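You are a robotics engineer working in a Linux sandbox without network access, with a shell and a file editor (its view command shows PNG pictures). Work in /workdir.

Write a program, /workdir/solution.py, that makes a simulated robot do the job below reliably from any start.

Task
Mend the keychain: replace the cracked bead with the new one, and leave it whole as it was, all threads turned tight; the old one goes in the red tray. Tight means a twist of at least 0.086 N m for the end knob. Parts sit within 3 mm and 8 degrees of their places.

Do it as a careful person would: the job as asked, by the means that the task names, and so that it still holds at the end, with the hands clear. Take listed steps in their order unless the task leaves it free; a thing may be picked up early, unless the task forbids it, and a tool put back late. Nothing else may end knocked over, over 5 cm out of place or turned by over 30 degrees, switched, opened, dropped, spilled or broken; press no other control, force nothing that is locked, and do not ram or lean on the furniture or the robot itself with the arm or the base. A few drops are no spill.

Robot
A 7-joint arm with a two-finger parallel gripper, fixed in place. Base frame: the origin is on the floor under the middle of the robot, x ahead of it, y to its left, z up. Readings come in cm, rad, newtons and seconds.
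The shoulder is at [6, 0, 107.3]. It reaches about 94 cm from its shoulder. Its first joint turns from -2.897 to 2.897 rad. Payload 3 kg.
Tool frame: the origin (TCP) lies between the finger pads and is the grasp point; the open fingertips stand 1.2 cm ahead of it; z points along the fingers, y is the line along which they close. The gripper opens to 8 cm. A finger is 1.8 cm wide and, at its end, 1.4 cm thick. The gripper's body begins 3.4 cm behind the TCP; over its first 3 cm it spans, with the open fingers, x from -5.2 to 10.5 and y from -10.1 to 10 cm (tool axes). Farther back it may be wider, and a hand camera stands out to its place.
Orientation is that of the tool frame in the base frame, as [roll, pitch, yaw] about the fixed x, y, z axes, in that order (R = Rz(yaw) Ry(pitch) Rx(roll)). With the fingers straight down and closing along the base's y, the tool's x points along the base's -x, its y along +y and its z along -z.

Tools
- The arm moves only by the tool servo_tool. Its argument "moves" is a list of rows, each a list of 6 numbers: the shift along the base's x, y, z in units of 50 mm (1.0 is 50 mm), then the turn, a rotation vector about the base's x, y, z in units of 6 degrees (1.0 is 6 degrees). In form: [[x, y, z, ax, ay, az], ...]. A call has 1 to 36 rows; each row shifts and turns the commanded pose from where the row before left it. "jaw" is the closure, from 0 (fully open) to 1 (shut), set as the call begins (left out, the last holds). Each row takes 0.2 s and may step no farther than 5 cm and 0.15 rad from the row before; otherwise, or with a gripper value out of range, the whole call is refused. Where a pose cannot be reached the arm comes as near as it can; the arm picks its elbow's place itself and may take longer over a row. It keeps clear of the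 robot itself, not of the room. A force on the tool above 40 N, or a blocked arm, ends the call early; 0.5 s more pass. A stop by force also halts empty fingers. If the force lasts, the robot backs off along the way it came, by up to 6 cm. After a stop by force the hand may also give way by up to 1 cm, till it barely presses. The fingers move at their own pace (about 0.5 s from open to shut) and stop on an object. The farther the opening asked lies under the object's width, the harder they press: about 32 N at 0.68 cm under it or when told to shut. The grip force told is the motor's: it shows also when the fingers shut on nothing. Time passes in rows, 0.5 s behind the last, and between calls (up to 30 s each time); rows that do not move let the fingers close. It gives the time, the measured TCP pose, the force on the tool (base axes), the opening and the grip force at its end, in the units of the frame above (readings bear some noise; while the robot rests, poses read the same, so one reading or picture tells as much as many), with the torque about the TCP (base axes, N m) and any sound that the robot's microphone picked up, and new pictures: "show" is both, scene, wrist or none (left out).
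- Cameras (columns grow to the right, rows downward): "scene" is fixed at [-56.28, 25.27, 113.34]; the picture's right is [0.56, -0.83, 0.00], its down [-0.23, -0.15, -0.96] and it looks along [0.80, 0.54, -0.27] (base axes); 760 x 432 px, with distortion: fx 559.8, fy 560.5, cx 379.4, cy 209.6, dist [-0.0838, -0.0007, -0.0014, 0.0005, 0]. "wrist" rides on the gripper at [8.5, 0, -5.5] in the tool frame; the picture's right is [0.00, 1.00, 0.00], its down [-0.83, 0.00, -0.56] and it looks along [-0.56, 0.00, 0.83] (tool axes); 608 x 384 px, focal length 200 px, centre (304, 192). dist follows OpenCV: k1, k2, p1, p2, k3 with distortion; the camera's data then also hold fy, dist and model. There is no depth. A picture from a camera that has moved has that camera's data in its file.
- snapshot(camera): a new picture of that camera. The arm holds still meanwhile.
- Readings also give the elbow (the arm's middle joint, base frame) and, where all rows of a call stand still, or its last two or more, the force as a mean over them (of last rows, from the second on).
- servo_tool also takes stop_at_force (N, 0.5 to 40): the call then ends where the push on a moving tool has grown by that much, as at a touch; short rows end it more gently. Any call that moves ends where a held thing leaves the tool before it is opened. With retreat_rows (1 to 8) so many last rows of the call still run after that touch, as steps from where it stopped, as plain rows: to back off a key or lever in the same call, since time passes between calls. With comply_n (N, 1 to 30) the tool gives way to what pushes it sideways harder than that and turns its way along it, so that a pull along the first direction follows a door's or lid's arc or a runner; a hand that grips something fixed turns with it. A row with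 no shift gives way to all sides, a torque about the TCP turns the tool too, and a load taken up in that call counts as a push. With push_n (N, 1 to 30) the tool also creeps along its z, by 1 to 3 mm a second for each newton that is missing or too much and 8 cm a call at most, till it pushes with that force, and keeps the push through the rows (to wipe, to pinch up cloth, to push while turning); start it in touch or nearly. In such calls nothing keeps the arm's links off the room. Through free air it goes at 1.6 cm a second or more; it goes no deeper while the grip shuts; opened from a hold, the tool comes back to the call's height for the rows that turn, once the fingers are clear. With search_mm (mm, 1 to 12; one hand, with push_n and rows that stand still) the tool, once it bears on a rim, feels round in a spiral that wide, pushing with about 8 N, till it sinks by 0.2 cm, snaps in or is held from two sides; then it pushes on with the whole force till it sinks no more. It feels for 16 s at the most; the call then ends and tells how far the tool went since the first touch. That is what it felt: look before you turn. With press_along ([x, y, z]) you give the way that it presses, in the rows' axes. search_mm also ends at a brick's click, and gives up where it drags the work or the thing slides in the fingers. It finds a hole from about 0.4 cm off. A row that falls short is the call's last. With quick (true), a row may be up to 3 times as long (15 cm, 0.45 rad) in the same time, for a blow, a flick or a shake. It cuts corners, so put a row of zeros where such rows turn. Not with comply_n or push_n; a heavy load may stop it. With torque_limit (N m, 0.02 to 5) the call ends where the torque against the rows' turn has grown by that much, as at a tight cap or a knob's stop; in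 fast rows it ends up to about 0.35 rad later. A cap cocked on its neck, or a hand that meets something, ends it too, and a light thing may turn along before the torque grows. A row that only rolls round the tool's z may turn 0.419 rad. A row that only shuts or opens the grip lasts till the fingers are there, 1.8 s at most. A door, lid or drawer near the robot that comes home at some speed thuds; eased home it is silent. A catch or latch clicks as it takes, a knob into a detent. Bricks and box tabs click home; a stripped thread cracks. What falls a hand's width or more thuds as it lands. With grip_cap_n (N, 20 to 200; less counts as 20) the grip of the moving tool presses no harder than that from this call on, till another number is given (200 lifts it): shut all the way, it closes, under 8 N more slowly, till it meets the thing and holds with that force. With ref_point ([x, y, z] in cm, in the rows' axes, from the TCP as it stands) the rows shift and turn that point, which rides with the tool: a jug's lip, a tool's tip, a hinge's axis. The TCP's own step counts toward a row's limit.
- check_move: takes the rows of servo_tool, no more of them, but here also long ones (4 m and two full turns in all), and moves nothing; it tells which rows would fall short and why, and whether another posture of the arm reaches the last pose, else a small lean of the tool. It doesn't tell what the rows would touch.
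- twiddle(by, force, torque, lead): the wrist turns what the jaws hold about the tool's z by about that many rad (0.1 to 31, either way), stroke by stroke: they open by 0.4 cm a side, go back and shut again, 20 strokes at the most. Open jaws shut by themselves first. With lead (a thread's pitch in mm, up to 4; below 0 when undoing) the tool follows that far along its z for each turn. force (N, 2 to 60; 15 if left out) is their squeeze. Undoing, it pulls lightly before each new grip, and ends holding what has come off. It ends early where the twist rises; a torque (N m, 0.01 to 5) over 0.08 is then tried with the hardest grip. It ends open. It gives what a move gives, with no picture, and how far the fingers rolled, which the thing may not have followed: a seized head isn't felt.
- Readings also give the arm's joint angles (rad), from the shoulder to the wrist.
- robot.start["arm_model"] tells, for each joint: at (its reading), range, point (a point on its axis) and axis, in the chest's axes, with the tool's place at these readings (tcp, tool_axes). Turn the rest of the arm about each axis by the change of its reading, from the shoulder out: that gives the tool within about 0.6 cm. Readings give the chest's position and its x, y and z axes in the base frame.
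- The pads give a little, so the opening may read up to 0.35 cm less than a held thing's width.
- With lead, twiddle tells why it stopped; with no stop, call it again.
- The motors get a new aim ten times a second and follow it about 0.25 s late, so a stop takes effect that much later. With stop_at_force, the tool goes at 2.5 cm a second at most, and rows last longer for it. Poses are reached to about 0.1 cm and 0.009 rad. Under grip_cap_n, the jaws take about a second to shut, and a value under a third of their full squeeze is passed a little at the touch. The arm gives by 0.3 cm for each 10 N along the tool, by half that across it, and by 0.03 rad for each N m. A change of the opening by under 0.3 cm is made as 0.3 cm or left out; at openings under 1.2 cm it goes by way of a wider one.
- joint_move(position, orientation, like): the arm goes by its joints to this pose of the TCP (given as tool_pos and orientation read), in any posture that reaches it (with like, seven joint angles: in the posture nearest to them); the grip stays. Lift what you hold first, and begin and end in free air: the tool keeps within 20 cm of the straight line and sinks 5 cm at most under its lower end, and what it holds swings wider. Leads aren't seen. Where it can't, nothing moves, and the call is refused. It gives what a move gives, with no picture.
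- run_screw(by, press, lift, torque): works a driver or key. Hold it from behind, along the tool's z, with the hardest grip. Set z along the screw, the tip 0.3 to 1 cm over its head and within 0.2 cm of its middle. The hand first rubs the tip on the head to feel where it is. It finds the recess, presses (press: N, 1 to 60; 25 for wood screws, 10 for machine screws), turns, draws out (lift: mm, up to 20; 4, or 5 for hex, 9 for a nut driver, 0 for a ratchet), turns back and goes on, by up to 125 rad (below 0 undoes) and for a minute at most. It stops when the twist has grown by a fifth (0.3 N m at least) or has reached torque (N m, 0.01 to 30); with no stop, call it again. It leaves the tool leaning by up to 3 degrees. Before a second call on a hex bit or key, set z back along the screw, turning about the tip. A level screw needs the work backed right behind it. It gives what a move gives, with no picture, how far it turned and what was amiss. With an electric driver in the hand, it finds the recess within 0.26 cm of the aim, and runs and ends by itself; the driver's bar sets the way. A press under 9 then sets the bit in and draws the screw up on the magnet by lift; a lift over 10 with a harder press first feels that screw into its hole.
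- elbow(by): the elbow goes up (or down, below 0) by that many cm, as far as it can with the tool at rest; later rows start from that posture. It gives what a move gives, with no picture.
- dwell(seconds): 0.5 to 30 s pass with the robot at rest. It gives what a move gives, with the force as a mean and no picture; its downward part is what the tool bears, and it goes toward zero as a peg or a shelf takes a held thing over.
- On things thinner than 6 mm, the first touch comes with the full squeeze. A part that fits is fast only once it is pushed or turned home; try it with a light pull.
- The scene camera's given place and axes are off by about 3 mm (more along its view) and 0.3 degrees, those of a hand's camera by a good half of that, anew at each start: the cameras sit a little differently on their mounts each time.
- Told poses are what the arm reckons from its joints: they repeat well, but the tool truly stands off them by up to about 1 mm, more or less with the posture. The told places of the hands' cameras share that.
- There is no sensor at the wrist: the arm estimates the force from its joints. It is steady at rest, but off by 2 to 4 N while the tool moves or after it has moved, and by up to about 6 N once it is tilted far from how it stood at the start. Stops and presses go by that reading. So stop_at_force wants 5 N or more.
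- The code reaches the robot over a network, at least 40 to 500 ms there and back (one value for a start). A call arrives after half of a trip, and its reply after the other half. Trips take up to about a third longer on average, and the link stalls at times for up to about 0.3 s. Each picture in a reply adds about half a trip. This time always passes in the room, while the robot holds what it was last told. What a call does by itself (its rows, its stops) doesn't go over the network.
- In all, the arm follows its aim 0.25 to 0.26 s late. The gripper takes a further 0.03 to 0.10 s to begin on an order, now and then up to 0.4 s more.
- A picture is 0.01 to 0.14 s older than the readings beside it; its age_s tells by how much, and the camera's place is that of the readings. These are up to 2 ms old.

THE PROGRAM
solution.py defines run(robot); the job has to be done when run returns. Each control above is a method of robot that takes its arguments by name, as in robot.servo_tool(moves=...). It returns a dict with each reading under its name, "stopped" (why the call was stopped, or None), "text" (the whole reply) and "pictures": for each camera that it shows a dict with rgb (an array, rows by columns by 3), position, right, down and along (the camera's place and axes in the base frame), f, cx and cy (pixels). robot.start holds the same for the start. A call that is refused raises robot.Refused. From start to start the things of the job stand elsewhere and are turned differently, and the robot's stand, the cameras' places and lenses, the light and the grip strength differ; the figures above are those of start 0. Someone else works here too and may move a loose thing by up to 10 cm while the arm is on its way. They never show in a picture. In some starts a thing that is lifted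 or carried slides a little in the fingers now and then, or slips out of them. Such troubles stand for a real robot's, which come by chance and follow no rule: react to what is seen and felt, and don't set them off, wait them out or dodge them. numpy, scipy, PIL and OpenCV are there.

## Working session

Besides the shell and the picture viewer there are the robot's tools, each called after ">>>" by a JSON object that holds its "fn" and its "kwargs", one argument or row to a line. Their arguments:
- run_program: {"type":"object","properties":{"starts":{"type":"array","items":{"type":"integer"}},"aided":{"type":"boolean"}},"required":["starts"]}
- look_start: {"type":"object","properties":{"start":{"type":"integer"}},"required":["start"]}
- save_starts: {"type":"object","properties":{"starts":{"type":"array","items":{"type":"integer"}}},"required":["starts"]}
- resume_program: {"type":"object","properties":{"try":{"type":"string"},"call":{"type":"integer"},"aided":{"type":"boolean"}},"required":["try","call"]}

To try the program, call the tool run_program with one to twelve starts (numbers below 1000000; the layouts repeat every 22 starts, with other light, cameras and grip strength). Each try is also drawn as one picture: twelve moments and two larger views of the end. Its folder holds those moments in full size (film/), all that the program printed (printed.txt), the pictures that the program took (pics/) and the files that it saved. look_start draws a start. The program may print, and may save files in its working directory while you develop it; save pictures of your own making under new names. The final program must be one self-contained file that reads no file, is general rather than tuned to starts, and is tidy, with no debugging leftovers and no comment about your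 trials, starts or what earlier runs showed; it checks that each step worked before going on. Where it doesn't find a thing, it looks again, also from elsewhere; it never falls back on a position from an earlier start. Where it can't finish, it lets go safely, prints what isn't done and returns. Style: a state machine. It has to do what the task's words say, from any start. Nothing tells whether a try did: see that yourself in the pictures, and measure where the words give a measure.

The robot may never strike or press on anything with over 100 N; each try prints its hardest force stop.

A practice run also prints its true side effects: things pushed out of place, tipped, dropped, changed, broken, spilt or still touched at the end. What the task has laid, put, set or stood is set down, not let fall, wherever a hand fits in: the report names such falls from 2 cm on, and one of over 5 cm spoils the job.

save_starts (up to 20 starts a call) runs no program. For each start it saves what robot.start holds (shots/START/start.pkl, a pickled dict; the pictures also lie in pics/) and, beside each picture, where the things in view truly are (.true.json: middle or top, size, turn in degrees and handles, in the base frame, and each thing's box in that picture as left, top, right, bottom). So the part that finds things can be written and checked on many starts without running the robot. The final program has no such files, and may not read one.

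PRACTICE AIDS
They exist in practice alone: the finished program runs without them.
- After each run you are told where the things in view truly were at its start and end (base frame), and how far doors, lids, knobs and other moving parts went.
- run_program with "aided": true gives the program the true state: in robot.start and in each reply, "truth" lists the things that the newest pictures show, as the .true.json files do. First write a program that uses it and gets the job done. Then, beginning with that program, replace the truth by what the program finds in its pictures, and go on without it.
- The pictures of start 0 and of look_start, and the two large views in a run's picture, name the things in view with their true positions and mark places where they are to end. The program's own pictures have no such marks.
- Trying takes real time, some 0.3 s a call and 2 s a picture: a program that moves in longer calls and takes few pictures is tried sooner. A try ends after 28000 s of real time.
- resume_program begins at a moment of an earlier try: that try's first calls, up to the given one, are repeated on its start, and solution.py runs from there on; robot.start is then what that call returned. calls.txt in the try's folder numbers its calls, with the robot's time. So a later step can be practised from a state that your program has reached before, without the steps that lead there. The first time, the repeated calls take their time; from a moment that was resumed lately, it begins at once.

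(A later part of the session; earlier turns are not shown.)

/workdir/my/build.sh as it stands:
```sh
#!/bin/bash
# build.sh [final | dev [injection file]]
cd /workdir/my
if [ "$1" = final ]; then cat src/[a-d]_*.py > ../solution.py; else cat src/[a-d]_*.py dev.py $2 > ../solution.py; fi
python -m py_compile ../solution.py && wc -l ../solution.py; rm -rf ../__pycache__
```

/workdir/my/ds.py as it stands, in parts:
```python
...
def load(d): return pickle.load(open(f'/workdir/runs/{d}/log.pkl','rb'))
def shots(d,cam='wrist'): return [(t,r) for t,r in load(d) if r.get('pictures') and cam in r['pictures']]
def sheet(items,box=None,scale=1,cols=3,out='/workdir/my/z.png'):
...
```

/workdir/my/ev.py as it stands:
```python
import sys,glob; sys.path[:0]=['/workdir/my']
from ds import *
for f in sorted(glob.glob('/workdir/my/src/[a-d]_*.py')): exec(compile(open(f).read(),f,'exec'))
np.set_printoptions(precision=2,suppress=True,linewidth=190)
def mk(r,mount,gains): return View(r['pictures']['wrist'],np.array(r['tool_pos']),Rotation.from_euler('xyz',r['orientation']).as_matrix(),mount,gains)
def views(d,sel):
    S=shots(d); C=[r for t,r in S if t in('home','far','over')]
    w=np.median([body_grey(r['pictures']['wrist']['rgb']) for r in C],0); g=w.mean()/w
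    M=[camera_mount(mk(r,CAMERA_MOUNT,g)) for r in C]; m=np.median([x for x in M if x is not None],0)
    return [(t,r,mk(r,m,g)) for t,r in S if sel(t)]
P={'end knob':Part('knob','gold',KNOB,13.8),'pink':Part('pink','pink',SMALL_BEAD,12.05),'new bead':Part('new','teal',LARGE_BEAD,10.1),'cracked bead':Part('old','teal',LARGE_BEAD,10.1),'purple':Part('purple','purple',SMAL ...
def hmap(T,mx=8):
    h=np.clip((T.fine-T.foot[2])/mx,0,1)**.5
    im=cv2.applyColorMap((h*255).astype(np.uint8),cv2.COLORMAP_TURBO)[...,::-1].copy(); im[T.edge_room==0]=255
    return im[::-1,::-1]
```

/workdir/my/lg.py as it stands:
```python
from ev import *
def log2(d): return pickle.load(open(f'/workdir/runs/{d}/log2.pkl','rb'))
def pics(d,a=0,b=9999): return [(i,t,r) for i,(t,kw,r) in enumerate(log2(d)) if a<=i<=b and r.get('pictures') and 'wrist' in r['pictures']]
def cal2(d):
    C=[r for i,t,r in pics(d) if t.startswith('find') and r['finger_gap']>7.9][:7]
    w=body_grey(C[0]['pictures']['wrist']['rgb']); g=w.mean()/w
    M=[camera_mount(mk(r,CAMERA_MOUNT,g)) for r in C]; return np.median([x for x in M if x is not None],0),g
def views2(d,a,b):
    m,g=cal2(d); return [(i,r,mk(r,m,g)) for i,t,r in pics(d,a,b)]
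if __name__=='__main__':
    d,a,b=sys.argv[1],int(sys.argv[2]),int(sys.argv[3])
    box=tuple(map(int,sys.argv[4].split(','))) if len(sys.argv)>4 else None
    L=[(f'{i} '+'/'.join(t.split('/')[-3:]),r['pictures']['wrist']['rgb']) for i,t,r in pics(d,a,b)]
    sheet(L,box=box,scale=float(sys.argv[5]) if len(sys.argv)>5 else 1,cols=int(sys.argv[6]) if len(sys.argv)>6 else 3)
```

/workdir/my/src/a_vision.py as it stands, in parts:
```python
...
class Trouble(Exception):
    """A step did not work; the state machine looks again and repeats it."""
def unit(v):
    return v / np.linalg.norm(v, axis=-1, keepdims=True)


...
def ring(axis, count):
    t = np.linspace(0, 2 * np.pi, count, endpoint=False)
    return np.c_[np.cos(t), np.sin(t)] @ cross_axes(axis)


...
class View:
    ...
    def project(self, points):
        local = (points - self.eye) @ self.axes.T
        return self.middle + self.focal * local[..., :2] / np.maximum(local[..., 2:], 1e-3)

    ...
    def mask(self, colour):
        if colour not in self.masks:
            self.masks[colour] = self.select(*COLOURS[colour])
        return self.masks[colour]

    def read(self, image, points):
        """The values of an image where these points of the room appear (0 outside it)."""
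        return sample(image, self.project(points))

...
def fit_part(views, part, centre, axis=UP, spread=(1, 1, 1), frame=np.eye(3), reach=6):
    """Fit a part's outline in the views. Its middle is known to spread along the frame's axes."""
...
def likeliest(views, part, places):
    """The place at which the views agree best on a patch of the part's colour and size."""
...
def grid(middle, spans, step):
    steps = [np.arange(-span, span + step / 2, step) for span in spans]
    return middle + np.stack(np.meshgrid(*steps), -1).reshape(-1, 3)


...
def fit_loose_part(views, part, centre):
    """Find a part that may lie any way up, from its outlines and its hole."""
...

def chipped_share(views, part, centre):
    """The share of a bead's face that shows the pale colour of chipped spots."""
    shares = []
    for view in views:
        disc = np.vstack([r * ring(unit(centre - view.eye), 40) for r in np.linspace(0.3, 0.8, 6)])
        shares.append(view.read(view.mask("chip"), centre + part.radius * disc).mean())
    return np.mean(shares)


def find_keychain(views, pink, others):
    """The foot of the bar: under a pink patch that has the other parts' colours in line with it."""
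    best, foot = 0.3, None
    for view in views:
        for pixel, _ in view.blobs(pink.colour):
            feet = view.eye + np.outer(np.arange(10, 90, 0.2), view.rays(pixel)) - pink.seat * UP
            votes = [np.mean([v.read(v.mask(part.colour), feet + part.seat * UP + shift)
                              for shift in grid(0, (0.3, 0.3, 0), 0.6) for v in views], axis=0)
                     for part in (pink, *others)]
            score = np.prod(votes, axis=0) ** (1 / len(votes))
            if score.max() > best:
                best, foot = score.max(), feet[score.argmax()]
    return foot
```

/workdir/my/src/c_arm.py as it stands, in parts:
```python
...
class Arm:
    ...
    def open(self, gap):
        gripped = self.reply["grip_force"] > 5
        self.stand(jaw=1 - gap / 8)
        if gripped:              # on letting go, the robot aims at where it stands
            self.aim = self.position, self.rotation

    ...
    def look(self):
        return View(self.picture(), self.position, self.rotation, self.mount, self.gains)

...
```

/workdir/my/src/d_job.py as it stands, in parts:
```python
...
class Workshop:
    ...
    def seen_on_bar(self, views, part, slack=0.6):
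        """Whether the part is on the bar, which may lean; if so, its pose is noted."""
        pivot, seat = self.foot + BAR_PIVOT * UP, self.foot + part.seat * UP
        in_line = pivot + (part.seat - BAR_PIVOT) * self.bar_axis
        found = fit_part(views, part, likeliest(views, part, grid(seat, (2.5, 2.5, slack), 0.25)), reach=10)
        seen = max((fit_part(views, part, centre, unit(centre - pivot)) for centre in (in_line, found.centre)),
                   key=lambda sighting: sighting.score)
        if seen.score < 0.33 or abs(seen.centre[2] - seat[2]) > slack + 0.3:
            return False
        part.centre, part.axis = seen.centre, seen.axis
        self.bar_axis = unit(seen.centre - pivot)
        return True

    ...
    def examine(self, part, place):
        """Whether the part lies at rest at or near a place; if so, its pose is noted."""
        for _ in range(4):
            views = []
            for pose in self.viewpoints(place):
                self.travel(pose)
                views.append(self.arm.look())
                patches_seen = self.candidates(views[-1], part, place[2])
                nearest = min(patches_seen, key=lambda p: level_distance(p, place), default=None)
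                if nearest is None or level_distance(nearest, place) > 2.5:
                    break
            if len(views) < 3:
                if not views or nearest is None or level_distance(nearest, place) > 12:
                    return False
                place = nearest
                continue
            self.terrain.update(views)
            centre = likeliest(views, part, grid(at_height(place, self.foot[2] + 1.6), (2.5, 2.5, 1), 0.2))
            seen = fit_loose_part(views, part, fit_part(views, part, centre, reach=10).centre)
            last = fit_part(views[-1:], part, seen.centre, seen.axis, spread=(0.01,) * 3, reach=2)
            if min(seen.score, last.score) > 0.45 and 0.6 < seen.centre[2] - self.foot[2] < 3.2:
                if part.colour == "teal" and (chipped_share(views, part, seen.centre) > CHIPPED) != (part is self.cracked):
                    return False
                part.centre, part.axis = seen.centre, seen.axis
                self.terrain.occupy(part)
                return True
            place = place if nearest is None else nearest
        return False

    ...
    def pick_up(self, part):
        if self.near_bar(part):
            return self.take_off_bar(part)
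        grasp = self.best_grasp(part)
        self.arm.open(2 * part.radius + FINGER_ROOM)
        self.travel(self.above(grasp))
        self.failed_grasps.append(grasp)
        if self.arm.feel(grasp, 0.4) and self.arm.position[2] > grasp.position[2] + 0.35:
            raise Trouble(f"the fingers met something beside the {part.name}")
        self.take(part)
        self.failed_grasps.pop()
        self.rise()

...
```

```bash
cd /workdir; head -48 runs/024_start0/notes.txt | cut -c1-200; echo; grep -n -A14 'park_pink =>' runs/024_start3/notes.txt | cut -c1-200
```

```text
[18 30] survey ()
[25 43] seen_on_bar end knob [-0.42  1.05 13.18] err [ 0.02  0.02 -0.02] tilt 0 yaw 0.0
[31 53] seen_on_bar end knob [ 0.01 -0.   13.81] err [ 0.04  0.02 -0.01] tilt 0 yaw 0.0
[31 53] seen_on_bar pink bead [ 0.   -0.01 12.05] err [0.04 0.01 0.04] tilt 0 yaw 0.0
[31 53] seen_on_bar cracked bead [-0.01 -0.02 10.16] err [ 0.02 -0.01  0.05] tilt 0 yaw 0.0
[31 53] find => UNSCREW
[37 63] seen_on_bar end knob [-0.01 -0.01 13.81] err [ 0.02  0.01 -0.  ] tilt 0 yaw 0.0
[45 79] pull [0.35 0.34]
[54 94] pull [0.34 0.31]
[63 109] pull [0.35 0.36]
[72 124] pull [0.38 0.35]
[81 138] pull [0.35 0.34]
[90 153] pull [0.35 0.34]
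[99 169] pull [0.5  0.49]
[108 184] pull [0.38 0.37]
[117 199] pull [ 0.51 -0.  ]
[118 201] unscrew => PARK_KNOB
[118 201] free_spot [11.47 64.02 73.99] turn 1.60 pitch -0.00 from bar 12.0
[120 206] check_hold [ 0.04 -0.    0.19] err [ 0.01 -0.04  0.06] tilt 0 yaw -177.0
[123 211] let_go end knob [11.46 64.14 75.06]
[126 215] park_knob => PARK_PINK
[134 229] seen_on_bar pink bead [ 0.02 -0.01 12.05] err [0.06 0.   0.04] tilt 0 yaw 4.0
[138 237] take pink bead [-0.03  0.    0.39] [-0. -0. -1.] gap 1.91
[140 240] free_spot [-9.28 76.9  73.99] turn 0.10 pitch 0.00 from bar 12.5
[142 245] check_hold [-0.03  0.    0.32] err [-0.01  0.    0.09] tilt 0 yaw 18.0
[145 250] let_go pink bead [-9.36 76.91 74.94]
[148 254] park_pink => SCRAP
[156 268] seen_on_bar cracked bead [ 0.   -0.02 10.14] err [ 0.04 -0.    0.03] tilt 0 yaw 4.0
[160 277] take cracked bead [0.   0.   0.44] [-0. -0. -1.] gap 2.48
[164 285] check_hold [0.   0.   0.29] err [-0.03 -0.    0.24] tilt 0 yaw 15.0
[167 291] let_go cracked bead [20.82 71.2  75.71]
[168 292] scrap => SCRAP
[201 369] examine cracked bead at [20.82 71.2  75.39] no
[210 388] survey (False,)
[242 467] examine cracked bead at [20.87 71.32 75.39] no
[250 489] examine cracked bead at [-8.57 63.51 75.39] no
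[267 529] survey (True,)
[299 606] examine cracked bead at [20.72 71.24 75.39] no
[307 628] examine cracked bead at [-8.64 63.52 75.39] no
[307 628] >> Trying to put the cracked bead in the red tray: the cracked bead is nowhere to be seen
[342 708] examine cracked bead at [20.82 71.2  75.39] no
[351 728] survey (False,)
[383 806] examine cracked bead at [20.87 71.29 75.39] no
[391 829] examine cracked bead at [-8.59 63.47 75.39] no
[408 870] survey (True,)
[440 942] examine cracked bead at [20.72 71.26 75.39] no
[448 965] examine cracked bead at [-8.59 63.46 75.39] no
[448 965] >> Trying to put the cracked bead in the red tray: the cracked bead is nowhere to be seen

26:[140 226] park_pink => SCRAP
27-[148 239] seen_on_bar cracked bead [-0.02  0.02 10.09] err [0.02 0.05 0.05] tilt 0 yaw 3.0
28-[152 247] take cracked bead [-0.01 -0.    0.4 ] [ 0.  0. -1.] gap 2.46
29-[155 252]   ! scrap/travel stopped in row 6: the held thing left the tool; the commanded pose is  [] 
30-[155 252] >> Trying to put the cracked bead in the red tray: stopped in row 6: the held thing left the tool; the commanded pose is now the measured one
31-[156 253] let_go cracked bead [20.11 66.18 89.87]
32-[169 280] examine cracked bead at [20.11 66.18 75.45] no
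33-[178 299] survey (False,)
34-[194 340] examine cracked bead at [20.2  63.06 75.45] no
35-[202 362] examine cracked bead at [ 1.17 63.66 75.45] no
36-[219 400] survey (True,)
37-[227 422] examine cracked bead at [20.2  63.06 75.45] no
38-[227 422] examine cracked bead at [  9.61 100.16  75.45] no
39-[227 422] examine cracked bead at [  1.23 100.75  75.45] no
40-[227 422] examine cracked bead at [-6.14 99.79 75.45] no
```

```bash
cd /workdir; python my/lg.py 024_start0 160 180 154,40,454,330 1.3 4; cat > my/t13.py <<'E'
from lg import *
for d,a,b,c in(('024_start0',170,177,[20.8,71.2,75.5]),('024_start3',179,186,[20.3,63.1,75.1]),('024_start3',187,194,[20.3,63.1,75.1])):
    V=views2(d,a,b); vs=[v for i,r,v in V]; p=P['cracked bead']; c=np.array(c)
    ce=likeliest(vs,p,grid(c,(2.5,2.5,1),.2)); s=fit_loose_part(vs,p,fit_part(vs,p,ce,reach=10).centre)
    print([i for i,r,v in V],ce-c,s.centre-c,s.axis,s.score,[round(fit_part([v],p,s.centre,s.axis,spread=(.01,)*3,reach=2).score,2) for v in vs],chipped_share(vs,p,s.centre))
E
python my/t13.py
```

```text
[171, 173, 175, 177] [-0.1  0.1  0.2] [ 0.06 -0.06  0.1 ] [0. 0. 1.] 0.3541666666666667 [np.float64(0.42), np.float64(0.33), np.float64(0.35), np.float64(0.35)] 0.02327067
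[180, 182, 184, 186] [0.1 0.1 0. ] [ 0.04 -0.    0.09] [0. 0. 1.] 0.7708333333333334 [np.float64(0.96), np.float64(0.79), np.float64(0.94), np.float64(0.46)] 0.0
[188, 190, 192, 194] [0.1 0.1 0. ] [ 0.04 -0.    0.1 ] [0. 0. 1.] 0.7135416666666666 [np.float64(0.5), np.float64(0.81), np.float64(0.58), np.float64(0.92)] 0.0
```

View /workdir/my/z.png

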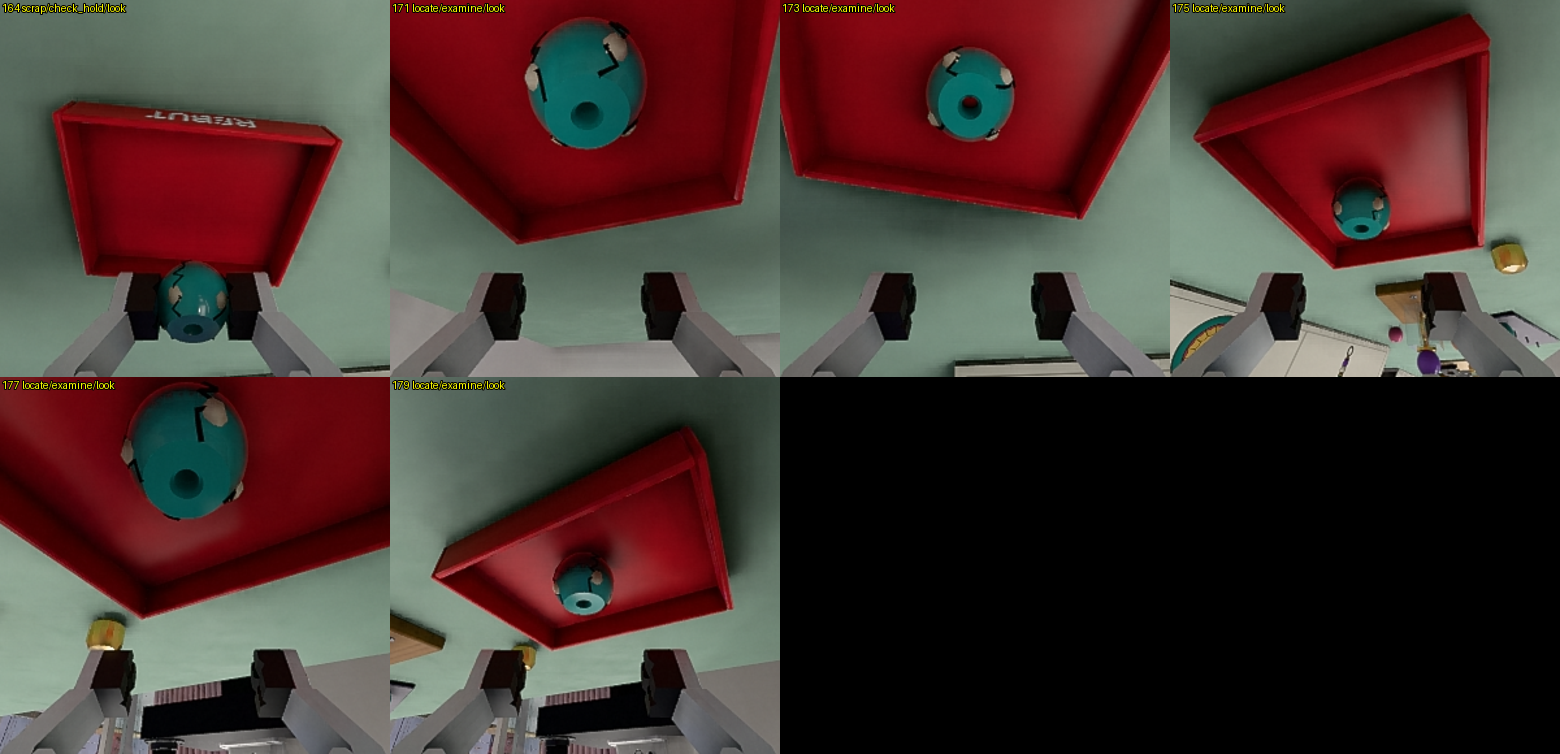

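```bash
cd /workdir; cat > my/t14.py <<'E'
from lg import *
it=[]
for d,a,b,c in(('024_start0',170,177,[20.8,71.2,75.5]),('024_start3',179,186,[20.3,63.1,75.1]),('024_start3',195,202,[1.1,63.6,75.7]),('024_start0',243,250,[-9,63.6,75.7])):
    V=views2(d,a,b); c=np.array(c)
    for i,r,v in V[:4]:
        u=v.project(c).astype(int); s=int(200*1.7/((c-v.eye)@v.axes[2]))
        im=cv2.getRectSubPix((np.clip(v.rgb,0,1)*255).astype(np.uint8),(2*s,2*s),tuple(map(float,u))); it.append((i,cv2.resize(im,(200,200))))
        m=np.dstack([v.mask('chip'),v.mask('teal'),0*v.mask('teal')]); im=cv2.getRectSubPix((m*255).astype(np.uint8),(2*s,2*s),tuple(map(float,u))); it.append((i,cv2.resize(im,(200,200))))
sheet(it,cols=8)
E
python my/t14.py
```

```text
(no output)
```

View /workdir/my/z.png

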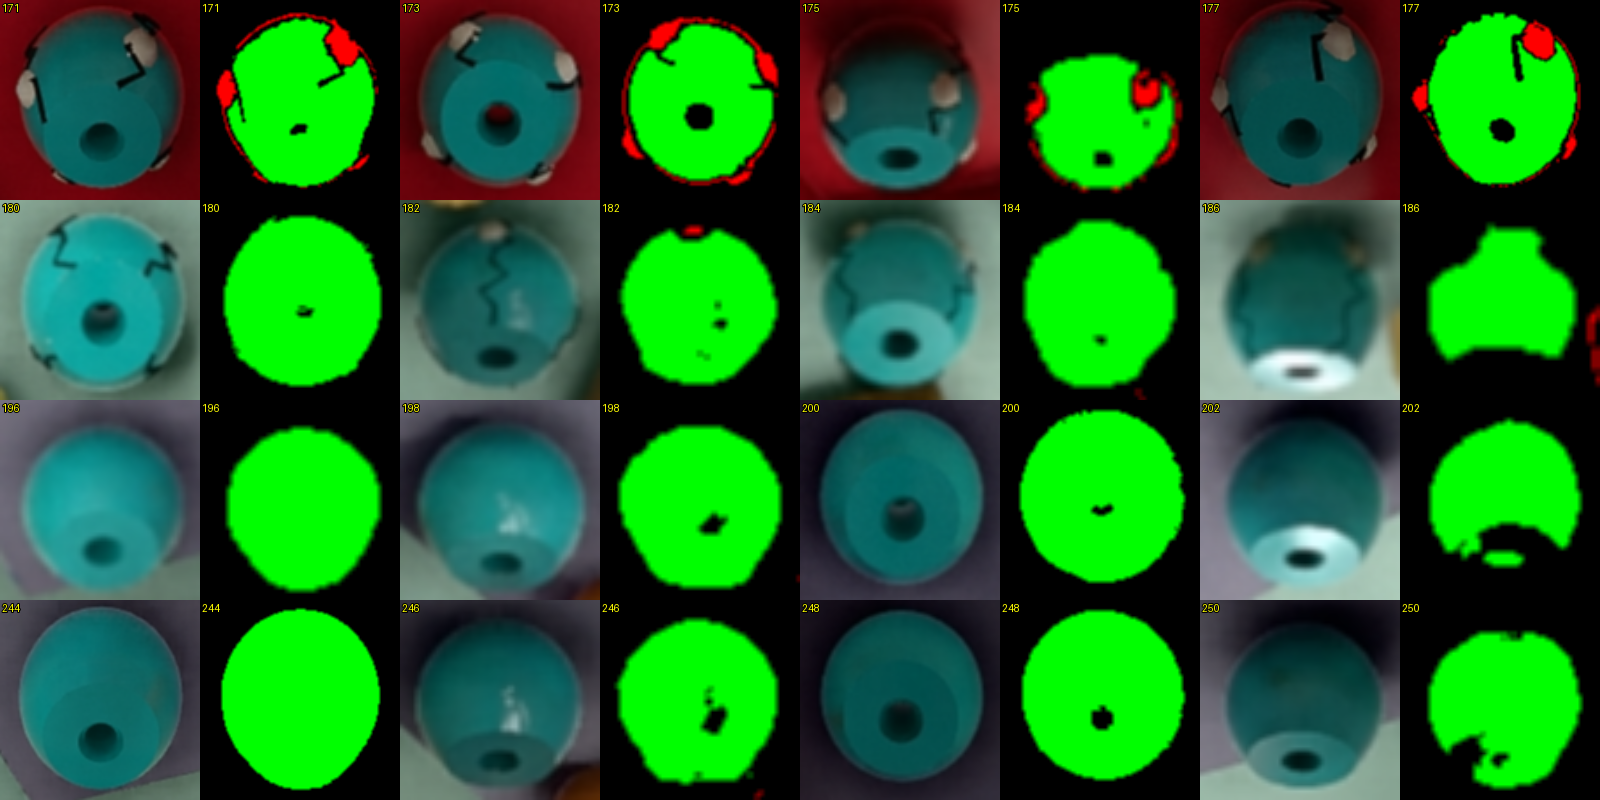

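```bash
cd /workdir; python - <<'E'
s=open('my/src/a_vision.py').read()
old=s[s.index('def chipped_share'):s.index('def find_keychain')]
s=s.replace(old,'''def damaged_share(views, part, centre, axis):
    """The share of a bead's side that shows thin dark cracks or pale chipped spots."""
    sides = np.array([ring(axis, 120)] * 13)
    heights = np.linspace(-0.75, 0.75, 13)[:, None, None] * part.half_height
    points = centre + sides * np.interp(heights, *part.profile.T[::-1]) + heights * axis
    marks = []
    for view in views:
        size = 1 + 2 * round(0.14 * view.focal / np.linalg.norm(centre - view.eye))
        filled = cv2.morphologyEx(view.hsv[..., 2], cv2.MORPH_CLOSE, np.ones((size, size)))
        damage = np.maximum(view.hsv[..., 2] < 0.8 * filled, view.mask("chip"))
        facing = (unit(view.eye - points) * unit(points - centre)).sum(-1) > 0.6
        marks += list(view.read(damage, points)[facing])
    return np.mean(marks) if marks else 0.0


''')
open('my/src/a_vision.py','w').write(s)
E
cat > my/t15.py <<'E'
from lg import *
p=P['new bead']
for d,a,b,c in(('024_start0',170,177,[20.8,71.2,75.5]),('024_start3',179,186,[20.3,63.1,75.1]),('024_start3',187,194,[20.3,63.1,75.1]),('024_start3',195,202,[1.1,63.6,75.7]),('024_start0',243,250,[-9,63.6,75.7])):
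    vs=[v for i,r,v in views2(d,a,b)]; s=fit_loose_part(vs,p,np.array(c)); print(d,c,round(damaged_share(vs,p,s.centre,s.axis),4),[round(float(damaged_share([v],p,s.centre,s.axis)),3) for v in vs])
for d in RUNS:
    V=views(d,lambda t:t in('left cracked bead','near new bead','loose new bead','cal','pre cracked bead')); o=[]
    for tg,n in(('cal','cracked bead'),('pre cracked bead','cracked bead'),('left cracked bead','cracked bead'),('near new bead','new bead'),('loose new bead','new bead')):
        X=[(r,v) for t,r,v in V if t==tg and tr(r,n)]
        if not X: o.append(np.nan); continue
        vs=[v for r,v in X]; c=np.array(tr(X[0][0],n)['centre']); s=fit_loose_part(vs,p,c) if len(vs)>1 and tg!='cal' else fit_part(vs,p,c,spread=(.05,)*3)
        o.append(damaged_share(vs,p,s.centre,s.axis))
    print(d,np.round(o,3).tolist())
E
python my/t15.py
```

```text
024_start0 [20.8, 71.2, 75.5] 0.2104 [0.15, 0.114, 0.28, 0.159]
024_start3 [20.3, 63.1, 75.1] 0.0642 [0.119, 0.064, 0.047, 0.068]
024_start3 [20.3, 63.1, 75.1] 0.0623 [0.059, 0.063, 0.079, 0.057]
024_start3 [1.1, 63.6, 75.7] 0.0 [0.0, 0.0, 0.0, 0.0]
024_start0 [-9, 63.6, 75.7] 0.0031 [0.0, 0.008, 0.0, 0.0]
022_start15 [0.125, 0.10000000149011612, 0.16099999845027924, 0.0, 0.0]
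022_start18 [0.1080000028014183, 0.09399999678134918, 0.16200000047683716, 0.0, 0.0]
022_start19 [0.10100000351667404, 0.09099999815225601, 0.15000000596046448, 0.0, 0.014000000432133675]
022_start29 [0.11100000143051147, 0.0949999988079071, 0.1679999977350235, 0.0, 0.014999999664723873]
022_start30 [0.101, 0.103, 0.178, 0.0, nan]
022_start32 [0.13600000739097595, 0.1469999998807907, 0.17000000178813934, 0.0, 0.006000000052154064]
022_start33 [0.09200000017881393, 0.08100000023841858, 0.15299999713897705, 0.0, 0.0]
022_start35 [0.08500000089406967, 0.06400000303983688, 0.13500000536441803, 0.0, 0.0]
022_start36 [0.1080000028014183, 0.08399999886751175, 0.17599999904632568, 0.0, 0.0]
022_start7 [0.0860000029206276, 0.06199999898672104, 0.17000000178813934, 0.0, 0.0]
014_start2 [0.11, 0.085, 0.161, 0.0, nan]
014_start3 [0.092, 0.089, 0.183, 0.0, nan]
014_start6 [0.104, 0.088, 0.139, 0.0, nan]
014_start11 [0.111, 0.11, 0.161, 0.0, nan]
014_start13 [0.13, 0.122, 0.153, 0.001, nan]
014_start17 [0.125, 0.132, 0.278, 0.0, nan]
014_start21 [0.116, 0.123, 0.215, 0.0, nan]
014_start22 [0.124, 0.092, 0.153, 0.001, nan]
013_start1 [0.1, 0.084, 0.166, 0.0, nan]
```

```bash
cd /workdir/my/src; python - <<'E'
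s=open('d_job.py').read()
import re
s=re.sub(r'CHIPPED = 0.012.*\n','DAMAGED = 0.033                  # the least share of cracks and chips that marks the cracked bead\n',s)
old=s[s.index('            last = fit_part(views[-1:]'):s.index('                part.centre, part.axis = seen.centre, seen.axis\n                self.terrain.occupy')]
s=s.replace(old,'''            if seen.score > 0.3 and 0.6 < seen.centre[2] - self.foot[2] < 3.2:
                if part in (self.new, self.cracked):
                    damaged = damaged_share(views, part, seen.centre, seen.axis) > DAMAGED
                    if damaged != (part is self.cracked):
                        return False
''')
s=s.replace('''        self.failed_grasps.append(grasp)
''','''        if fit_part([self.arm.look()], part, part.centre, part.axis, spread=(0.03,) * 3).score < 0.2:
            raise Trouble(f"the {part.name} has moved")
        self.failed_grasps.append(grasp)
''')
open('d_job.py','w').write(s)
E
cd ..; ./build.sh dev
```

```text
1380 ../solution.py
```

>>> {"fn": "run_program", "kwargs": {
  "starts": [0,3,7],
  "aided": true
}}

```text
start 0: the program ran to its end; ended at 783 s after 405 calls; force stops 0; side effects: none; picture: runs/025_start0/film.png
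truly, at the start (base frame, cm): small bead middle [2.0, 71.5, 79.5], turned 0.0 degrees; small bead middle [2.0, 71.5, 81.2], turned 0.0 degrees; spacer bead middle [2.0, 71.5, 82.5], turned 0.0 degrees; new bead middle [-9.0, 63.6, 75.7], turned 23.0 degrees; small bead middle [2.0, 71.5, 86.0], turned 0.0 degrees; end knob middle [2.0, 71.5, 87.8], turned 0.0 degrees; cracked bead middle [2.0, 71.5, 84.1], turned 0.0 degrees; red tray top [21.0, 70.5, 74.4], turned 0.0 degrees; keychain bar middle [2.0, 71.5, 81.3], turned 0.0 degrees; scrap tray middle [21.0, 70.5, 74.9], turned 0.0 degrees
truly, at the end (base frame, cm): small bead middle [2.0, 71.5, 79.5], turned 2.0 degrees; small bead middle [2.0, 71.5, 81.2], turned 2.0 degrees; spacer bead middle [2.0, 71.5, 82.5], turned 2.0 degrees; new bead middle [2.0, 71.5, 84.1], turned 14.0 degrees; small bead middle [2.0, 71.6, 86.0], turned 7.0 degrees; end knob middle [4.0, 67.3, 75.1], turned 22.0 degrees; cracked bead middle [22.0, 71.1, 75.5], turned 3.0 degrees; red tray top [21.0, 70.5, 74.4], turned 0.0 degrees; keychain bar middle [2.0, 71.5, 81.3], turned 3.0 degrees; large bead middle [-11.1, 68.5, 75.7], turned 23.0 degrees; bead peg board middle [-17.4, 62.8, 74.7], turned 23.0 degrees; scrap tray middle [21.0, 70.5, 74.9], turned 0.0 degrees
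Trying to put the end knob aside: stopped in row 16: the held thing left the tool; the commanded pos
Trying to start the end knob on its thread: stopped in row 14: the held thing left the tool; the com
Trying to start the end knob on its thread: there is no room for the hand at the end knob
Trying to start the end knob on its thread: there is no room for the hand at the end knob
Trying to start the end knob on its thread: there is no room for the hand at the end knob
Trying to start the end knob on its thread: there is no room for the hand at the end knob
Trying to start the end knob on its thread: there is no room for the hand at the end knob
Not done: start the end knob on its thread; tighten the end knob; check the keychain

start 3: the program ran to its end; ended at 707 s after 327 calls; force stops 0; side effects: none; picture: runs/025_start3/film.png
truly, at the start (base frame, cm): small bead middle [12.0, 66.5, 79.5], turned 0.0 degrees; small bead middle [12.0, 66.5, 81.2], turned 0.0 degrees; spacer bead middle [12.0, 66.5, 82.5], turned 0.0 degrees; new bead middle [1.1, 63.6, 75.7], turned 16.0 degrees; small bead middle [12.0, 66.5, 86.0], turned 0.0 degrees; end knob middle [12.0, 66.5, 87.8], turned 0.0 degrees; cracked bead middle [12.0, 66.5, 84.1], turned 0.0 degrees; red tray top [31.0, 65.5, 74.4], turned 0.0 degrees; bead peg board middle [-7.5, 63.9, 74.7], turned 16.0 degrees; keychain bar middle [12.0, 66.5, 81.3], turned 0.0 degrees; large bead middle [-0.4, 68.7, 75.7], turned 16.0 degrees
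truly, at the end (base frame, cm): small bead middle [12.1, 66.5, 79.5], turned -1.0 degrees; small bead middle [12.1, 66.5, 81.2], turned -1.0 degrees; new bead middle [12.1, 66.4, 84.1], turned 33.0 degrees; small bead middle [12.1, 66.4, 86.0], turned 30.0 degrees; end knob middle [12.1, 66.5, 87.8], turned 76.0 degrees; cracked bead middle [31.3, 66.0, 75.5], turned 5.0 degrees; red tray top [31.0, 65.5, 74.4], turned 0.0 degrees; keychain bar middle [12.1, 66.5, 81.3], turned -4.0 degrees; large bead middle [-0.4, 68.7, 75.7], turned 16.0 degrees; bead peg board middle [-7.5, 63.9, 74.7], turned 16.0 degrees; scrap tray middle [31.0, 65.5, 74.9], turned 0.0 degrees
Trying to start the end knob on its thread: the bar's tip is not to be seen
The keychain is mended.

start 7: the program ran to its end; ended at 806 s after 372 calls; force stops 0; side effects: none; picture: runs/025_start7/film.png
truly, at the start (base frame, cm): small bead middle [2.0, 71.5, 79.5], turned 0.0 degrees; small bead middle [2.0, 71.5, 81.2], turned 0.0 degrees; spacer bead middle [2.0, 71.5, 82.5], turned 0.0 degrees; new bead middle [-13.2, 77.1, 75.7], turned 3.0 degrees; small bead middle [2.0, 71.5, 86.0], turned 0.0 degrees; end knob middle [2.0, 71.5, 87.8], turned 0.0 degrees; cracked bead middle [2.0, 71.5, 84.1], turned 0.0 degrees; red tray top [21.0, 70.5, 74.4], turned 0.0 degrees
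truly, at the end (base frame, cm): small bead middle [2.0, 71.5, 79.5], turned -3.0 degrees; small bead middle [2.0, 71.5, 81.2], turned -3.0 degrees; spacer bead middle [2.0, 71.5, 82.5], turned -3.0 degrees; new bead middle [2.1, 71.5, 84.1], turned -16.0 degrees; small bead middle [2.1, 71.5, 86.0], turned 30.0 degrees; end knob middle [2.0, 71.5, 87.8], turned 82.0 degrees; cracked bead middle [21.0, 71.2, 75.5], turned 5.0 degrees; red tray top [21.0, 70.5, 74.4], turned 0.0 degrees; keychain bar middle [2.0, 71.5, 81.3], turned -4.0 degrees; scrap tray middle [21.0, 70.5, 74.9], turned 0.0 degrees; large bead middle [-13.5, 82.5, 75.7], turned 3.0 degrees; leaflet middle [14.3, 92.2, 87.3], turned -12.0 degrees
The keychain is mended.
```

```bash
cd /workdir; sed -n '16,200p' runs/025_start0/notes.txt | cut -c1-170; echo; sed -n '28,200p' runs/025_start3/notes.txt | cut -c1-170
```

```text
[109 182] unscrew => PARK_KNOB
[109 182] free_spot [11.45 64.03 74.01] turn 1.60 pitch 0.00 from bar 12.0
[110 186]   ! park_knob/park/set_aside/travel stopped in row 16: the held thing left the tool; the commanded pose is [] 
[110 186] >> Trying to put the end knob aside: stopped in row 16: the held thing left the tool; the commanded pose is now the measured one
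[111 187] let_go end knob [10.86 64.41 80.88]
[122 211] examine end knob at [10.86 64.41 75.41] -> [10.24 64.74 74.92] tilt 0 | err [0.04 0.04 0.02] tilt 0 yaw -64.0
[122 211] park_knob => PARK_PINK
[130 226] seen_on_bar pink bead [-0.01 -0.03 12.03] err [ 0.01 -0.    0.04] tilt 0 yaw 2.0
[134 234] take pink bead [0.04 0.   0.38] [ 0.  0. -1.] gap 1.91
[136 237] free_spot [-9.29 76.9  74.01] turn 0.10 pitch 0.00 from bar 12.5
[138 241] check_hold [0.04 0.   0.31] err [-0.02  0.04  0.08] tilt 0 yaw 15.0
[141 246] let_go pink bead [-9.24 77.04 74.96]
[144 251] park_pink => SCRAP
[152 265] seen_on_bar cracked bead [-0.02 -0.02 10.1 ] err [0.   0.   0.01] tilt 0 yaw 2.0
[156 274] take cracked bead [ 0.05 -0.    0.41] [ 0.  0. -1.] gap 2.5
[160 282] check_hold [ 0.05 -0.    0.25] err [0.01 0.05 0.11] tilt 0 yaw 3.0
[163 287] let_go cracked bead [22.01 71.13 75.66]
[164 289] scrap => SCRAP
[173 311] examine cracked bead at [22.01 71.13 75.41] -> [22.07 71.11 75.58] tilt 0 | err [0.07 0.01 0.08] tilt 0 yaw 3.0
[173 311] scrap => THREAD_NEW
[181 326] seen_on_bar new bead no
[181 326] bar_tip [-0.04  0.01 13.49]
[190 348] examine new bead at [-8.96 63.58 75.41] -> [-8.95 63.59 75.77] tilt 0 | err [ 0.05 -0.01  0.07] tilt 0 yaw 23.0
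[190 348] best_grasp [0.  0.  0.4] turn 0.00 pitch -0.00
[195 360] take new bead [-0.    0.    0.42] [ 0.  0. -1.] gap 2.42
[198 366] check_hold [-0.    0.    0.46] err [ 0.02  0.02 -0.  ] tilt 0 yaw 14.0
[200 370] offer depth 0.78
[202 375] let_go new bead [ 2.   71.59 84.12]
[203 377] thread_new => THREAD_NEW
[210 389] seen_on_bar new bead [ 0.01  0.02 10.12] err [0.03 0.04 0.03] tilt 0 yaw 15.0
[210 389] thread_new => THREAD_PINK
[217 400] seen_on_bar pink bead no
[217 400] bar_tip [ 0.    0.01 13.49]
[226 424] examine pink bead at [-9.24 77.04 75.41] -> [-9.25 77.05 74.92] tilt 0 | err [-0.05  0.05  0.12] tilt 0 yaw 15.0
[226 424] best_grasp [ 0.   -0.02  0.4 ] turn 0.00 pitch -0.04
[231 436] take pink bead [0.03 0.   0.41] [-0.04  0.   -1.  ] gap 1.9
[234 443] check_hold [0.03 0.   0.43] err [0.04 0.07 0.01] tilt 0 yaw 7.0
[236 447] offer depth 0.82
[238 450] let_go pink bead [ 2.01 71.64 86.05]
[239 452] thread_pink => THREAD_PINK
[246 465] seen_on_bar pink bead [-0.01  0.05 12.06] err [ 0.01 -0.03  0.07] tilt 0 yaw 7.0
[246 465] thread_pink => SCREW_ON
[253 475] seen_on_bar end knob no
[253 475] bar_tip [ 0.    0.02 13.5 ]
[266 502] examine end knob at [10.24 64.74 75.41] no
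[275 519] survey (False,)
[287 550] examine end knob at [ 5.07 68.18 75.41] no
[295 571] examine end knob at [15.51 58.81 75.41] -> [15.95 58.77 74.93] tilt 0 | err [ 0.05 -0.03  0.03] tilt 0 yaw -64.0
[295 571] best_grasp [0.  0.  0.4] turn 0.00 pitch -0.00
[300 583] take end knob [-0.01  0.    0.41] [-0. -0. -1.] gap 1.87
[302 588]   ! screw_on/offers/offers/travel stopped in row 14: the held thing left the tool; the commanded pose is [] 
[302 588] >> Trying to start the end knob on its thread: stopped in row 14: the held thing left the tool; the commanded pose is now the measured one
[303 589] let_go end knob [ 9.51 64.68 80.1 ]
[313 605] seen_on_bar end knob no
[313 605] bar_tip [ 0.01  0.01 13.5 ]
[324 629] examine end knob at [ 9.51 64.68 75.41] -> [ 4.01 67.29 75.17] tilt 45 | err [ 0.01 -0.01  0.07] tilt 45 yaw 22.0
[324 629] >> Trying to start the end knob on its thread: there is no room for the hand at the end knob
[334 646] seen_on_bar end knob no
[334 646] bar_tip [ 0.03 -0.   13.5 ]
[343 666] examine end knob at [ 4.01 67.29 75.41] -> [ 3.95 67.29 75.12] tilt 45 | err [-0.05 -0.01  0.02] tilt 45 yaw 22.0
[343 666] >> Trying to start the end knob on its thread: there is no room for the hand at the end knob
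[353 682] seen_on_bar end knob no
[353 682] bar_tip [-0.01  0.02 13.49]
[362 702] examine end knob at [ 3.95 67.29 75.41] -> [ 4.03 67.2  75.17] tilt 45 | err [ 0.03 -0.1   0.07] tilt 45 yaw 22.0
[362 702] >> Trying to start the end knob on its thread: there is no room for the hand at the end knob
[372 718] seen_on_bar end knob no
[372 718] bar_tip [ 0.01 -0.   13.5 ]
[381 738] examine end knob at [ 4.03 67.2  75.41] -> [ 3.98 67.27 75.14] tilt 45 | err [-0.02 -0.03  0.04] tilt 45 yaw 22.0
[381 738] >> Trying to start the end knob on its thread: there is no room for the hand at the end knob
[391 755] seen_on_bar end knob no
[391 755] bar_tip [ 0.    0.01 13.5 ]
[400 773] examine end knob at [ 3.98 67.27 75.41] -> [ 3.99 67.3  75.2 ] tilt 45 | err [-0.01 -0.    0.1 ] tilt 45 yaw 22.0
[400 773] >> Trying to start the end knob on its thread: there is no room for the hand at the end knob
[405 783] >> Not done: start the end knob on its thread; tighten the end knob; check the keychain

[152 245] take cracked bead [-0.01  0.    0.4 ] [ 0. -0. -1.] gap 2.46
[156 253] check_hold [-0.01  0.    0.35] err [0.02 0.06 0.15] tilt 0 yaw 4.0
[159 258] let_go cracked bead [31.37 66.02 75.61]
[160 260] scrap => SCRAP
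[177 298] examine cracked bead at [31.37 66.02 75.44] -> [31.45 66.08 75.62] tilt 0 | err [0.15 0.08 0.12] tilt 0 yaw 5.0
[177 298] scrap => THREAD_NEW
[185 312] seen_on_bar new bead no
[185 312] bar_tip [-0.    0.   13.49]
[194 334] examine new bead at [ 1.07 63.69 75.44] -> [ 1.13 63.61 75.81] tilt 0 | err [0.03 0.01 0.11] tilt 0 yaw 16.0
[194 334] best_grasp [0.  0.  0.4] turn -0.50 pitch -0.00
[199 344] take new bead [-0.13 -0.    0.42] [-0. -0. -1.] gap 2.46
[202 349] check_hold [-0.13  0.    0.47] err [0.02 0.07 0.03] tilt 0 yaw 35.0
[204 353] offer depth 0.77
[206 358] let_go new bead [12.03 66.59 84.16]
[207 360] thread_new => THREAD_NEW
[214 372] seen_on_bar new bead [-0.04  0.   10.13] err [0.01 0.06 0.08] tilt 0 yaw 35.0
[214 372] thread_new => THREAD_PINK
[221 382] seen_on_bar pink bead no
[221 382] bar_tip [ 0.01  0.03 13.48]
[230 404] examine pink bead at [21.94 75.72 75.44] -> [21.91 75.75 75.  ] tilt 0 | err [0.01 0.05 0.2 ] tilt 0 yaw 42.0
[230 404] best_grasp [0.  0.  0.4] turn 0.30 pitch -0.00
[235 415] take pink bead [-0.13  0.    0.36] [ 0.  0. -1.] gap 1.9
[238 421] check_hold [-0.13  0.    0.43] err [0.02 0.03 0.04] tilt 0 yaw 31.0
[240 425] offer depth 0.81
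[242 428] let_go pink bead [12.03 66.62 86.1 ]
[243 430] thread_pink => THREAD_PINK
[250 442] seen_on_bar pink bead [-0.03  0.04 12.07] err [ 0.03 -0.01  0.11] tilt 0 yaw 31.0
[250 442] thread_pink => SCREW_ON
[257 451] seen_on_bar end knob no
[257 451] >> Trying to start the end knob on its thread: the bar's tip is not to be seen
[266 463] seen_on_bar end knob no
[266 463] bar_tip [-0.04  0.03 13.49]
[275 482] examine end knob at [21.39 59.69 75.44] -> [21.47 59.72 74.95] tilt 0 | err [0.07 0.02 0.05] tilt 0 yaw -60.0
[275 482] best_grasp [0.  0.  0.4] turn 0.30 pitch -0.00
[280 493] take end knob [-0.09 -0.    0.38] [-0.  0. -1.] gap 1.9
[283 502] check_hold [-0.09 -0.    0.36] err [0.06 0.02 0.07] tilt 0 yaw 110.0
[285 506] offer depth 0.12
[290 513] pull [0.35 0.36]
[292 515] let_go end knob [12.08 66.7  88.22]
[293 516] screw_on => TIGHTEN
[300 527] seen_on_bar end knob [-0.03  0.03 14.17] err [ 0.03 -0.02  0.11] tilt 0 yaw -157.0
[310 669]   ! tighten the twist at the wrist rose to the torque asked for [] 8.43
[312 682]   ! tighten the twist at the wrist rose to the torque asked for [] 0.209
[318 691] tighten => INSPECT
[324 701] seen_on_bar end knob [ 0.06 -0.01 13.81] err [0.01 0.04 0.06] tilt 0 yaw 76.0
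[324 701] seen_on_bar pink bead [ 0.05 -0.07 12.06] err [0.01 0.08 0.1 ] tilt 0 yaw 30.0
[324 701] seen_on_bar new bead [ 0.06 -0.07 10.22] err [0.02 0.09 0.16] tilt 0 yaw 33.0
[324 701] inspect => DONE
[327 707] >> The keychain is mended.
```

```bash
cd /workdir; cat > my/t16.py <<'E'
from lg import *
for d in RUNS[10:]:
    S=shots(d); f=lambda r:(tr(r,'end knob')['yaw'],tr(r,'keychain bar')['yaw'],tr(r,'end knob')['centre'][2])
    L=load(d)
    print(d,[(t,f(r)) for t,r in S if t in('on end knob','end') and tr(r,'end knob') and tr(r,'keychain bar')],f([r for t,r in S if t=='cal'][0]),round(sum(r['fingers rolled'] for t,r in L if t=='tw'),1))
E
python my/t16.py; tail -22 runs/025_start7/notes.txt | cut -c1-150; python my/lg.py 025_start3 251 266 244,150,364,290 3 6
```

```text
014_start2 [('on end knob', (-130.0, 2.0, 88.2)), ('end', (-170.0, 0.0, 87.8))] (0.0, 0.0, 87.8) 38.9
014_start3 [('on end knob', (-173.0, 3.0, 88.2)), ('end', (148.0, -1.0, 87.8))] (0.0, 0.0, 87.8) 38.1
014_start6 [('on end knob', (-149.0, -43.0, 88.2)), ('end', (-154.0, -45.0, 87.8))] (-45.0, -45.0, 87.8) 37.9
014_start11 [('on end knob', (125.0, -43.0, 88.2)), ('end', (106.0, -45.0, 87.8))] (-45.0, -45.0, 87.8) 37.9
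014_start13 [('on end knob', (-176.0, -42.0, 88.2)), ('end', (176.0, -48.0, 87.8))] (-45.0, -45.0, 87.8) 37.8
014_start17 [('on end knob', (-105.0, 3.0, 88.2)), ('end', (-150.0, 0.0, 87.8))] (0.0, 0.0, 87.8) 38.5
014_start21 [('on end knob', (-177.0, 3.0, 88.2)), ('end', (156.0, 0.0, 87.8))] (0.0, 0.0, 87.8) 37.6
014_start22 [('on end knob', (-119.0, -1.0, 88.2)), ('end', (-130.0, -1.0, 87.8))] (0.0, 0.0, 87.8) 38.2
013_start1 [('on end knob', (-133.0, 2.0, 88.2)), ('end', (-172.0, -2.0, 87.8))] (0.0, 0.0, 87.8) 38.7
[297 538] thread_pink => THREAD_PINK
[304 550] seen_on_bar pink bead [ 0.07  0.03 12.04] err [0.03 0.05 0.03] tilt 0 yaw 36.0
[304 550] thread_pink => SCREW_ON
[311 559] seen_on_bar end knob no
[311 559] bar_tip [ 0.04  0.01 13.49]
[320 580] examine end knob at [11.46 64.   75.38] -> [11.48 64.01 74.92] tilt 0 | err [0.08 0.01 0.02] tilt 0 yaw -59.0
[320 580] best_grasp [0.  0.  0.4] turn 0.00 pitch -0.00
[325 593] take end knob [-0.11 -0.    0.34] [-0. -0. -1.] gap 1.86
[328 602] check_hold [-0.11 -0.    0.32] err [0.03 0.05 0.06] tilt 0 yaw 127.0
[330 606] offer depth 0.14
[335 613] pull [0.37 0.36]
[337 615] let_go end knob [ 2.19 71.55 88.2 ]
[338 616] screw_on => TIGHTEN
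[345 627] seen_on_bar end knob [-0.02 -0.01 14.15] err [0.04 0.   0.04] tilt 0 yaw -148.0
[355 768]   ! tighten the twist at the wrist rose to the torque asked for [] 8.709
[357 781]   ! tighten the twist at the wrist rose to the torque asked for [] 0.052
[363 790] tighten => INSPECT
[369 800] seen_on_bar end knob [ 0.01  0.02 13.79] err [ 0.07  0.03 -0.03] tilt 0 yaw 82.0
[369 800] seen_on_bar pink bead [ 0.04  0.05 12.04] err [0.   0.06 0.02] tilt 0 yaw 30.0
[369 800] seen_on_bar new bead [ 0.02  0.05 10.25] err [-0.02  0.07  0.13] tilt 0 yaw -16.0
[369 800] inspect => DONE
[372 806] >> The keychain is mended.
```

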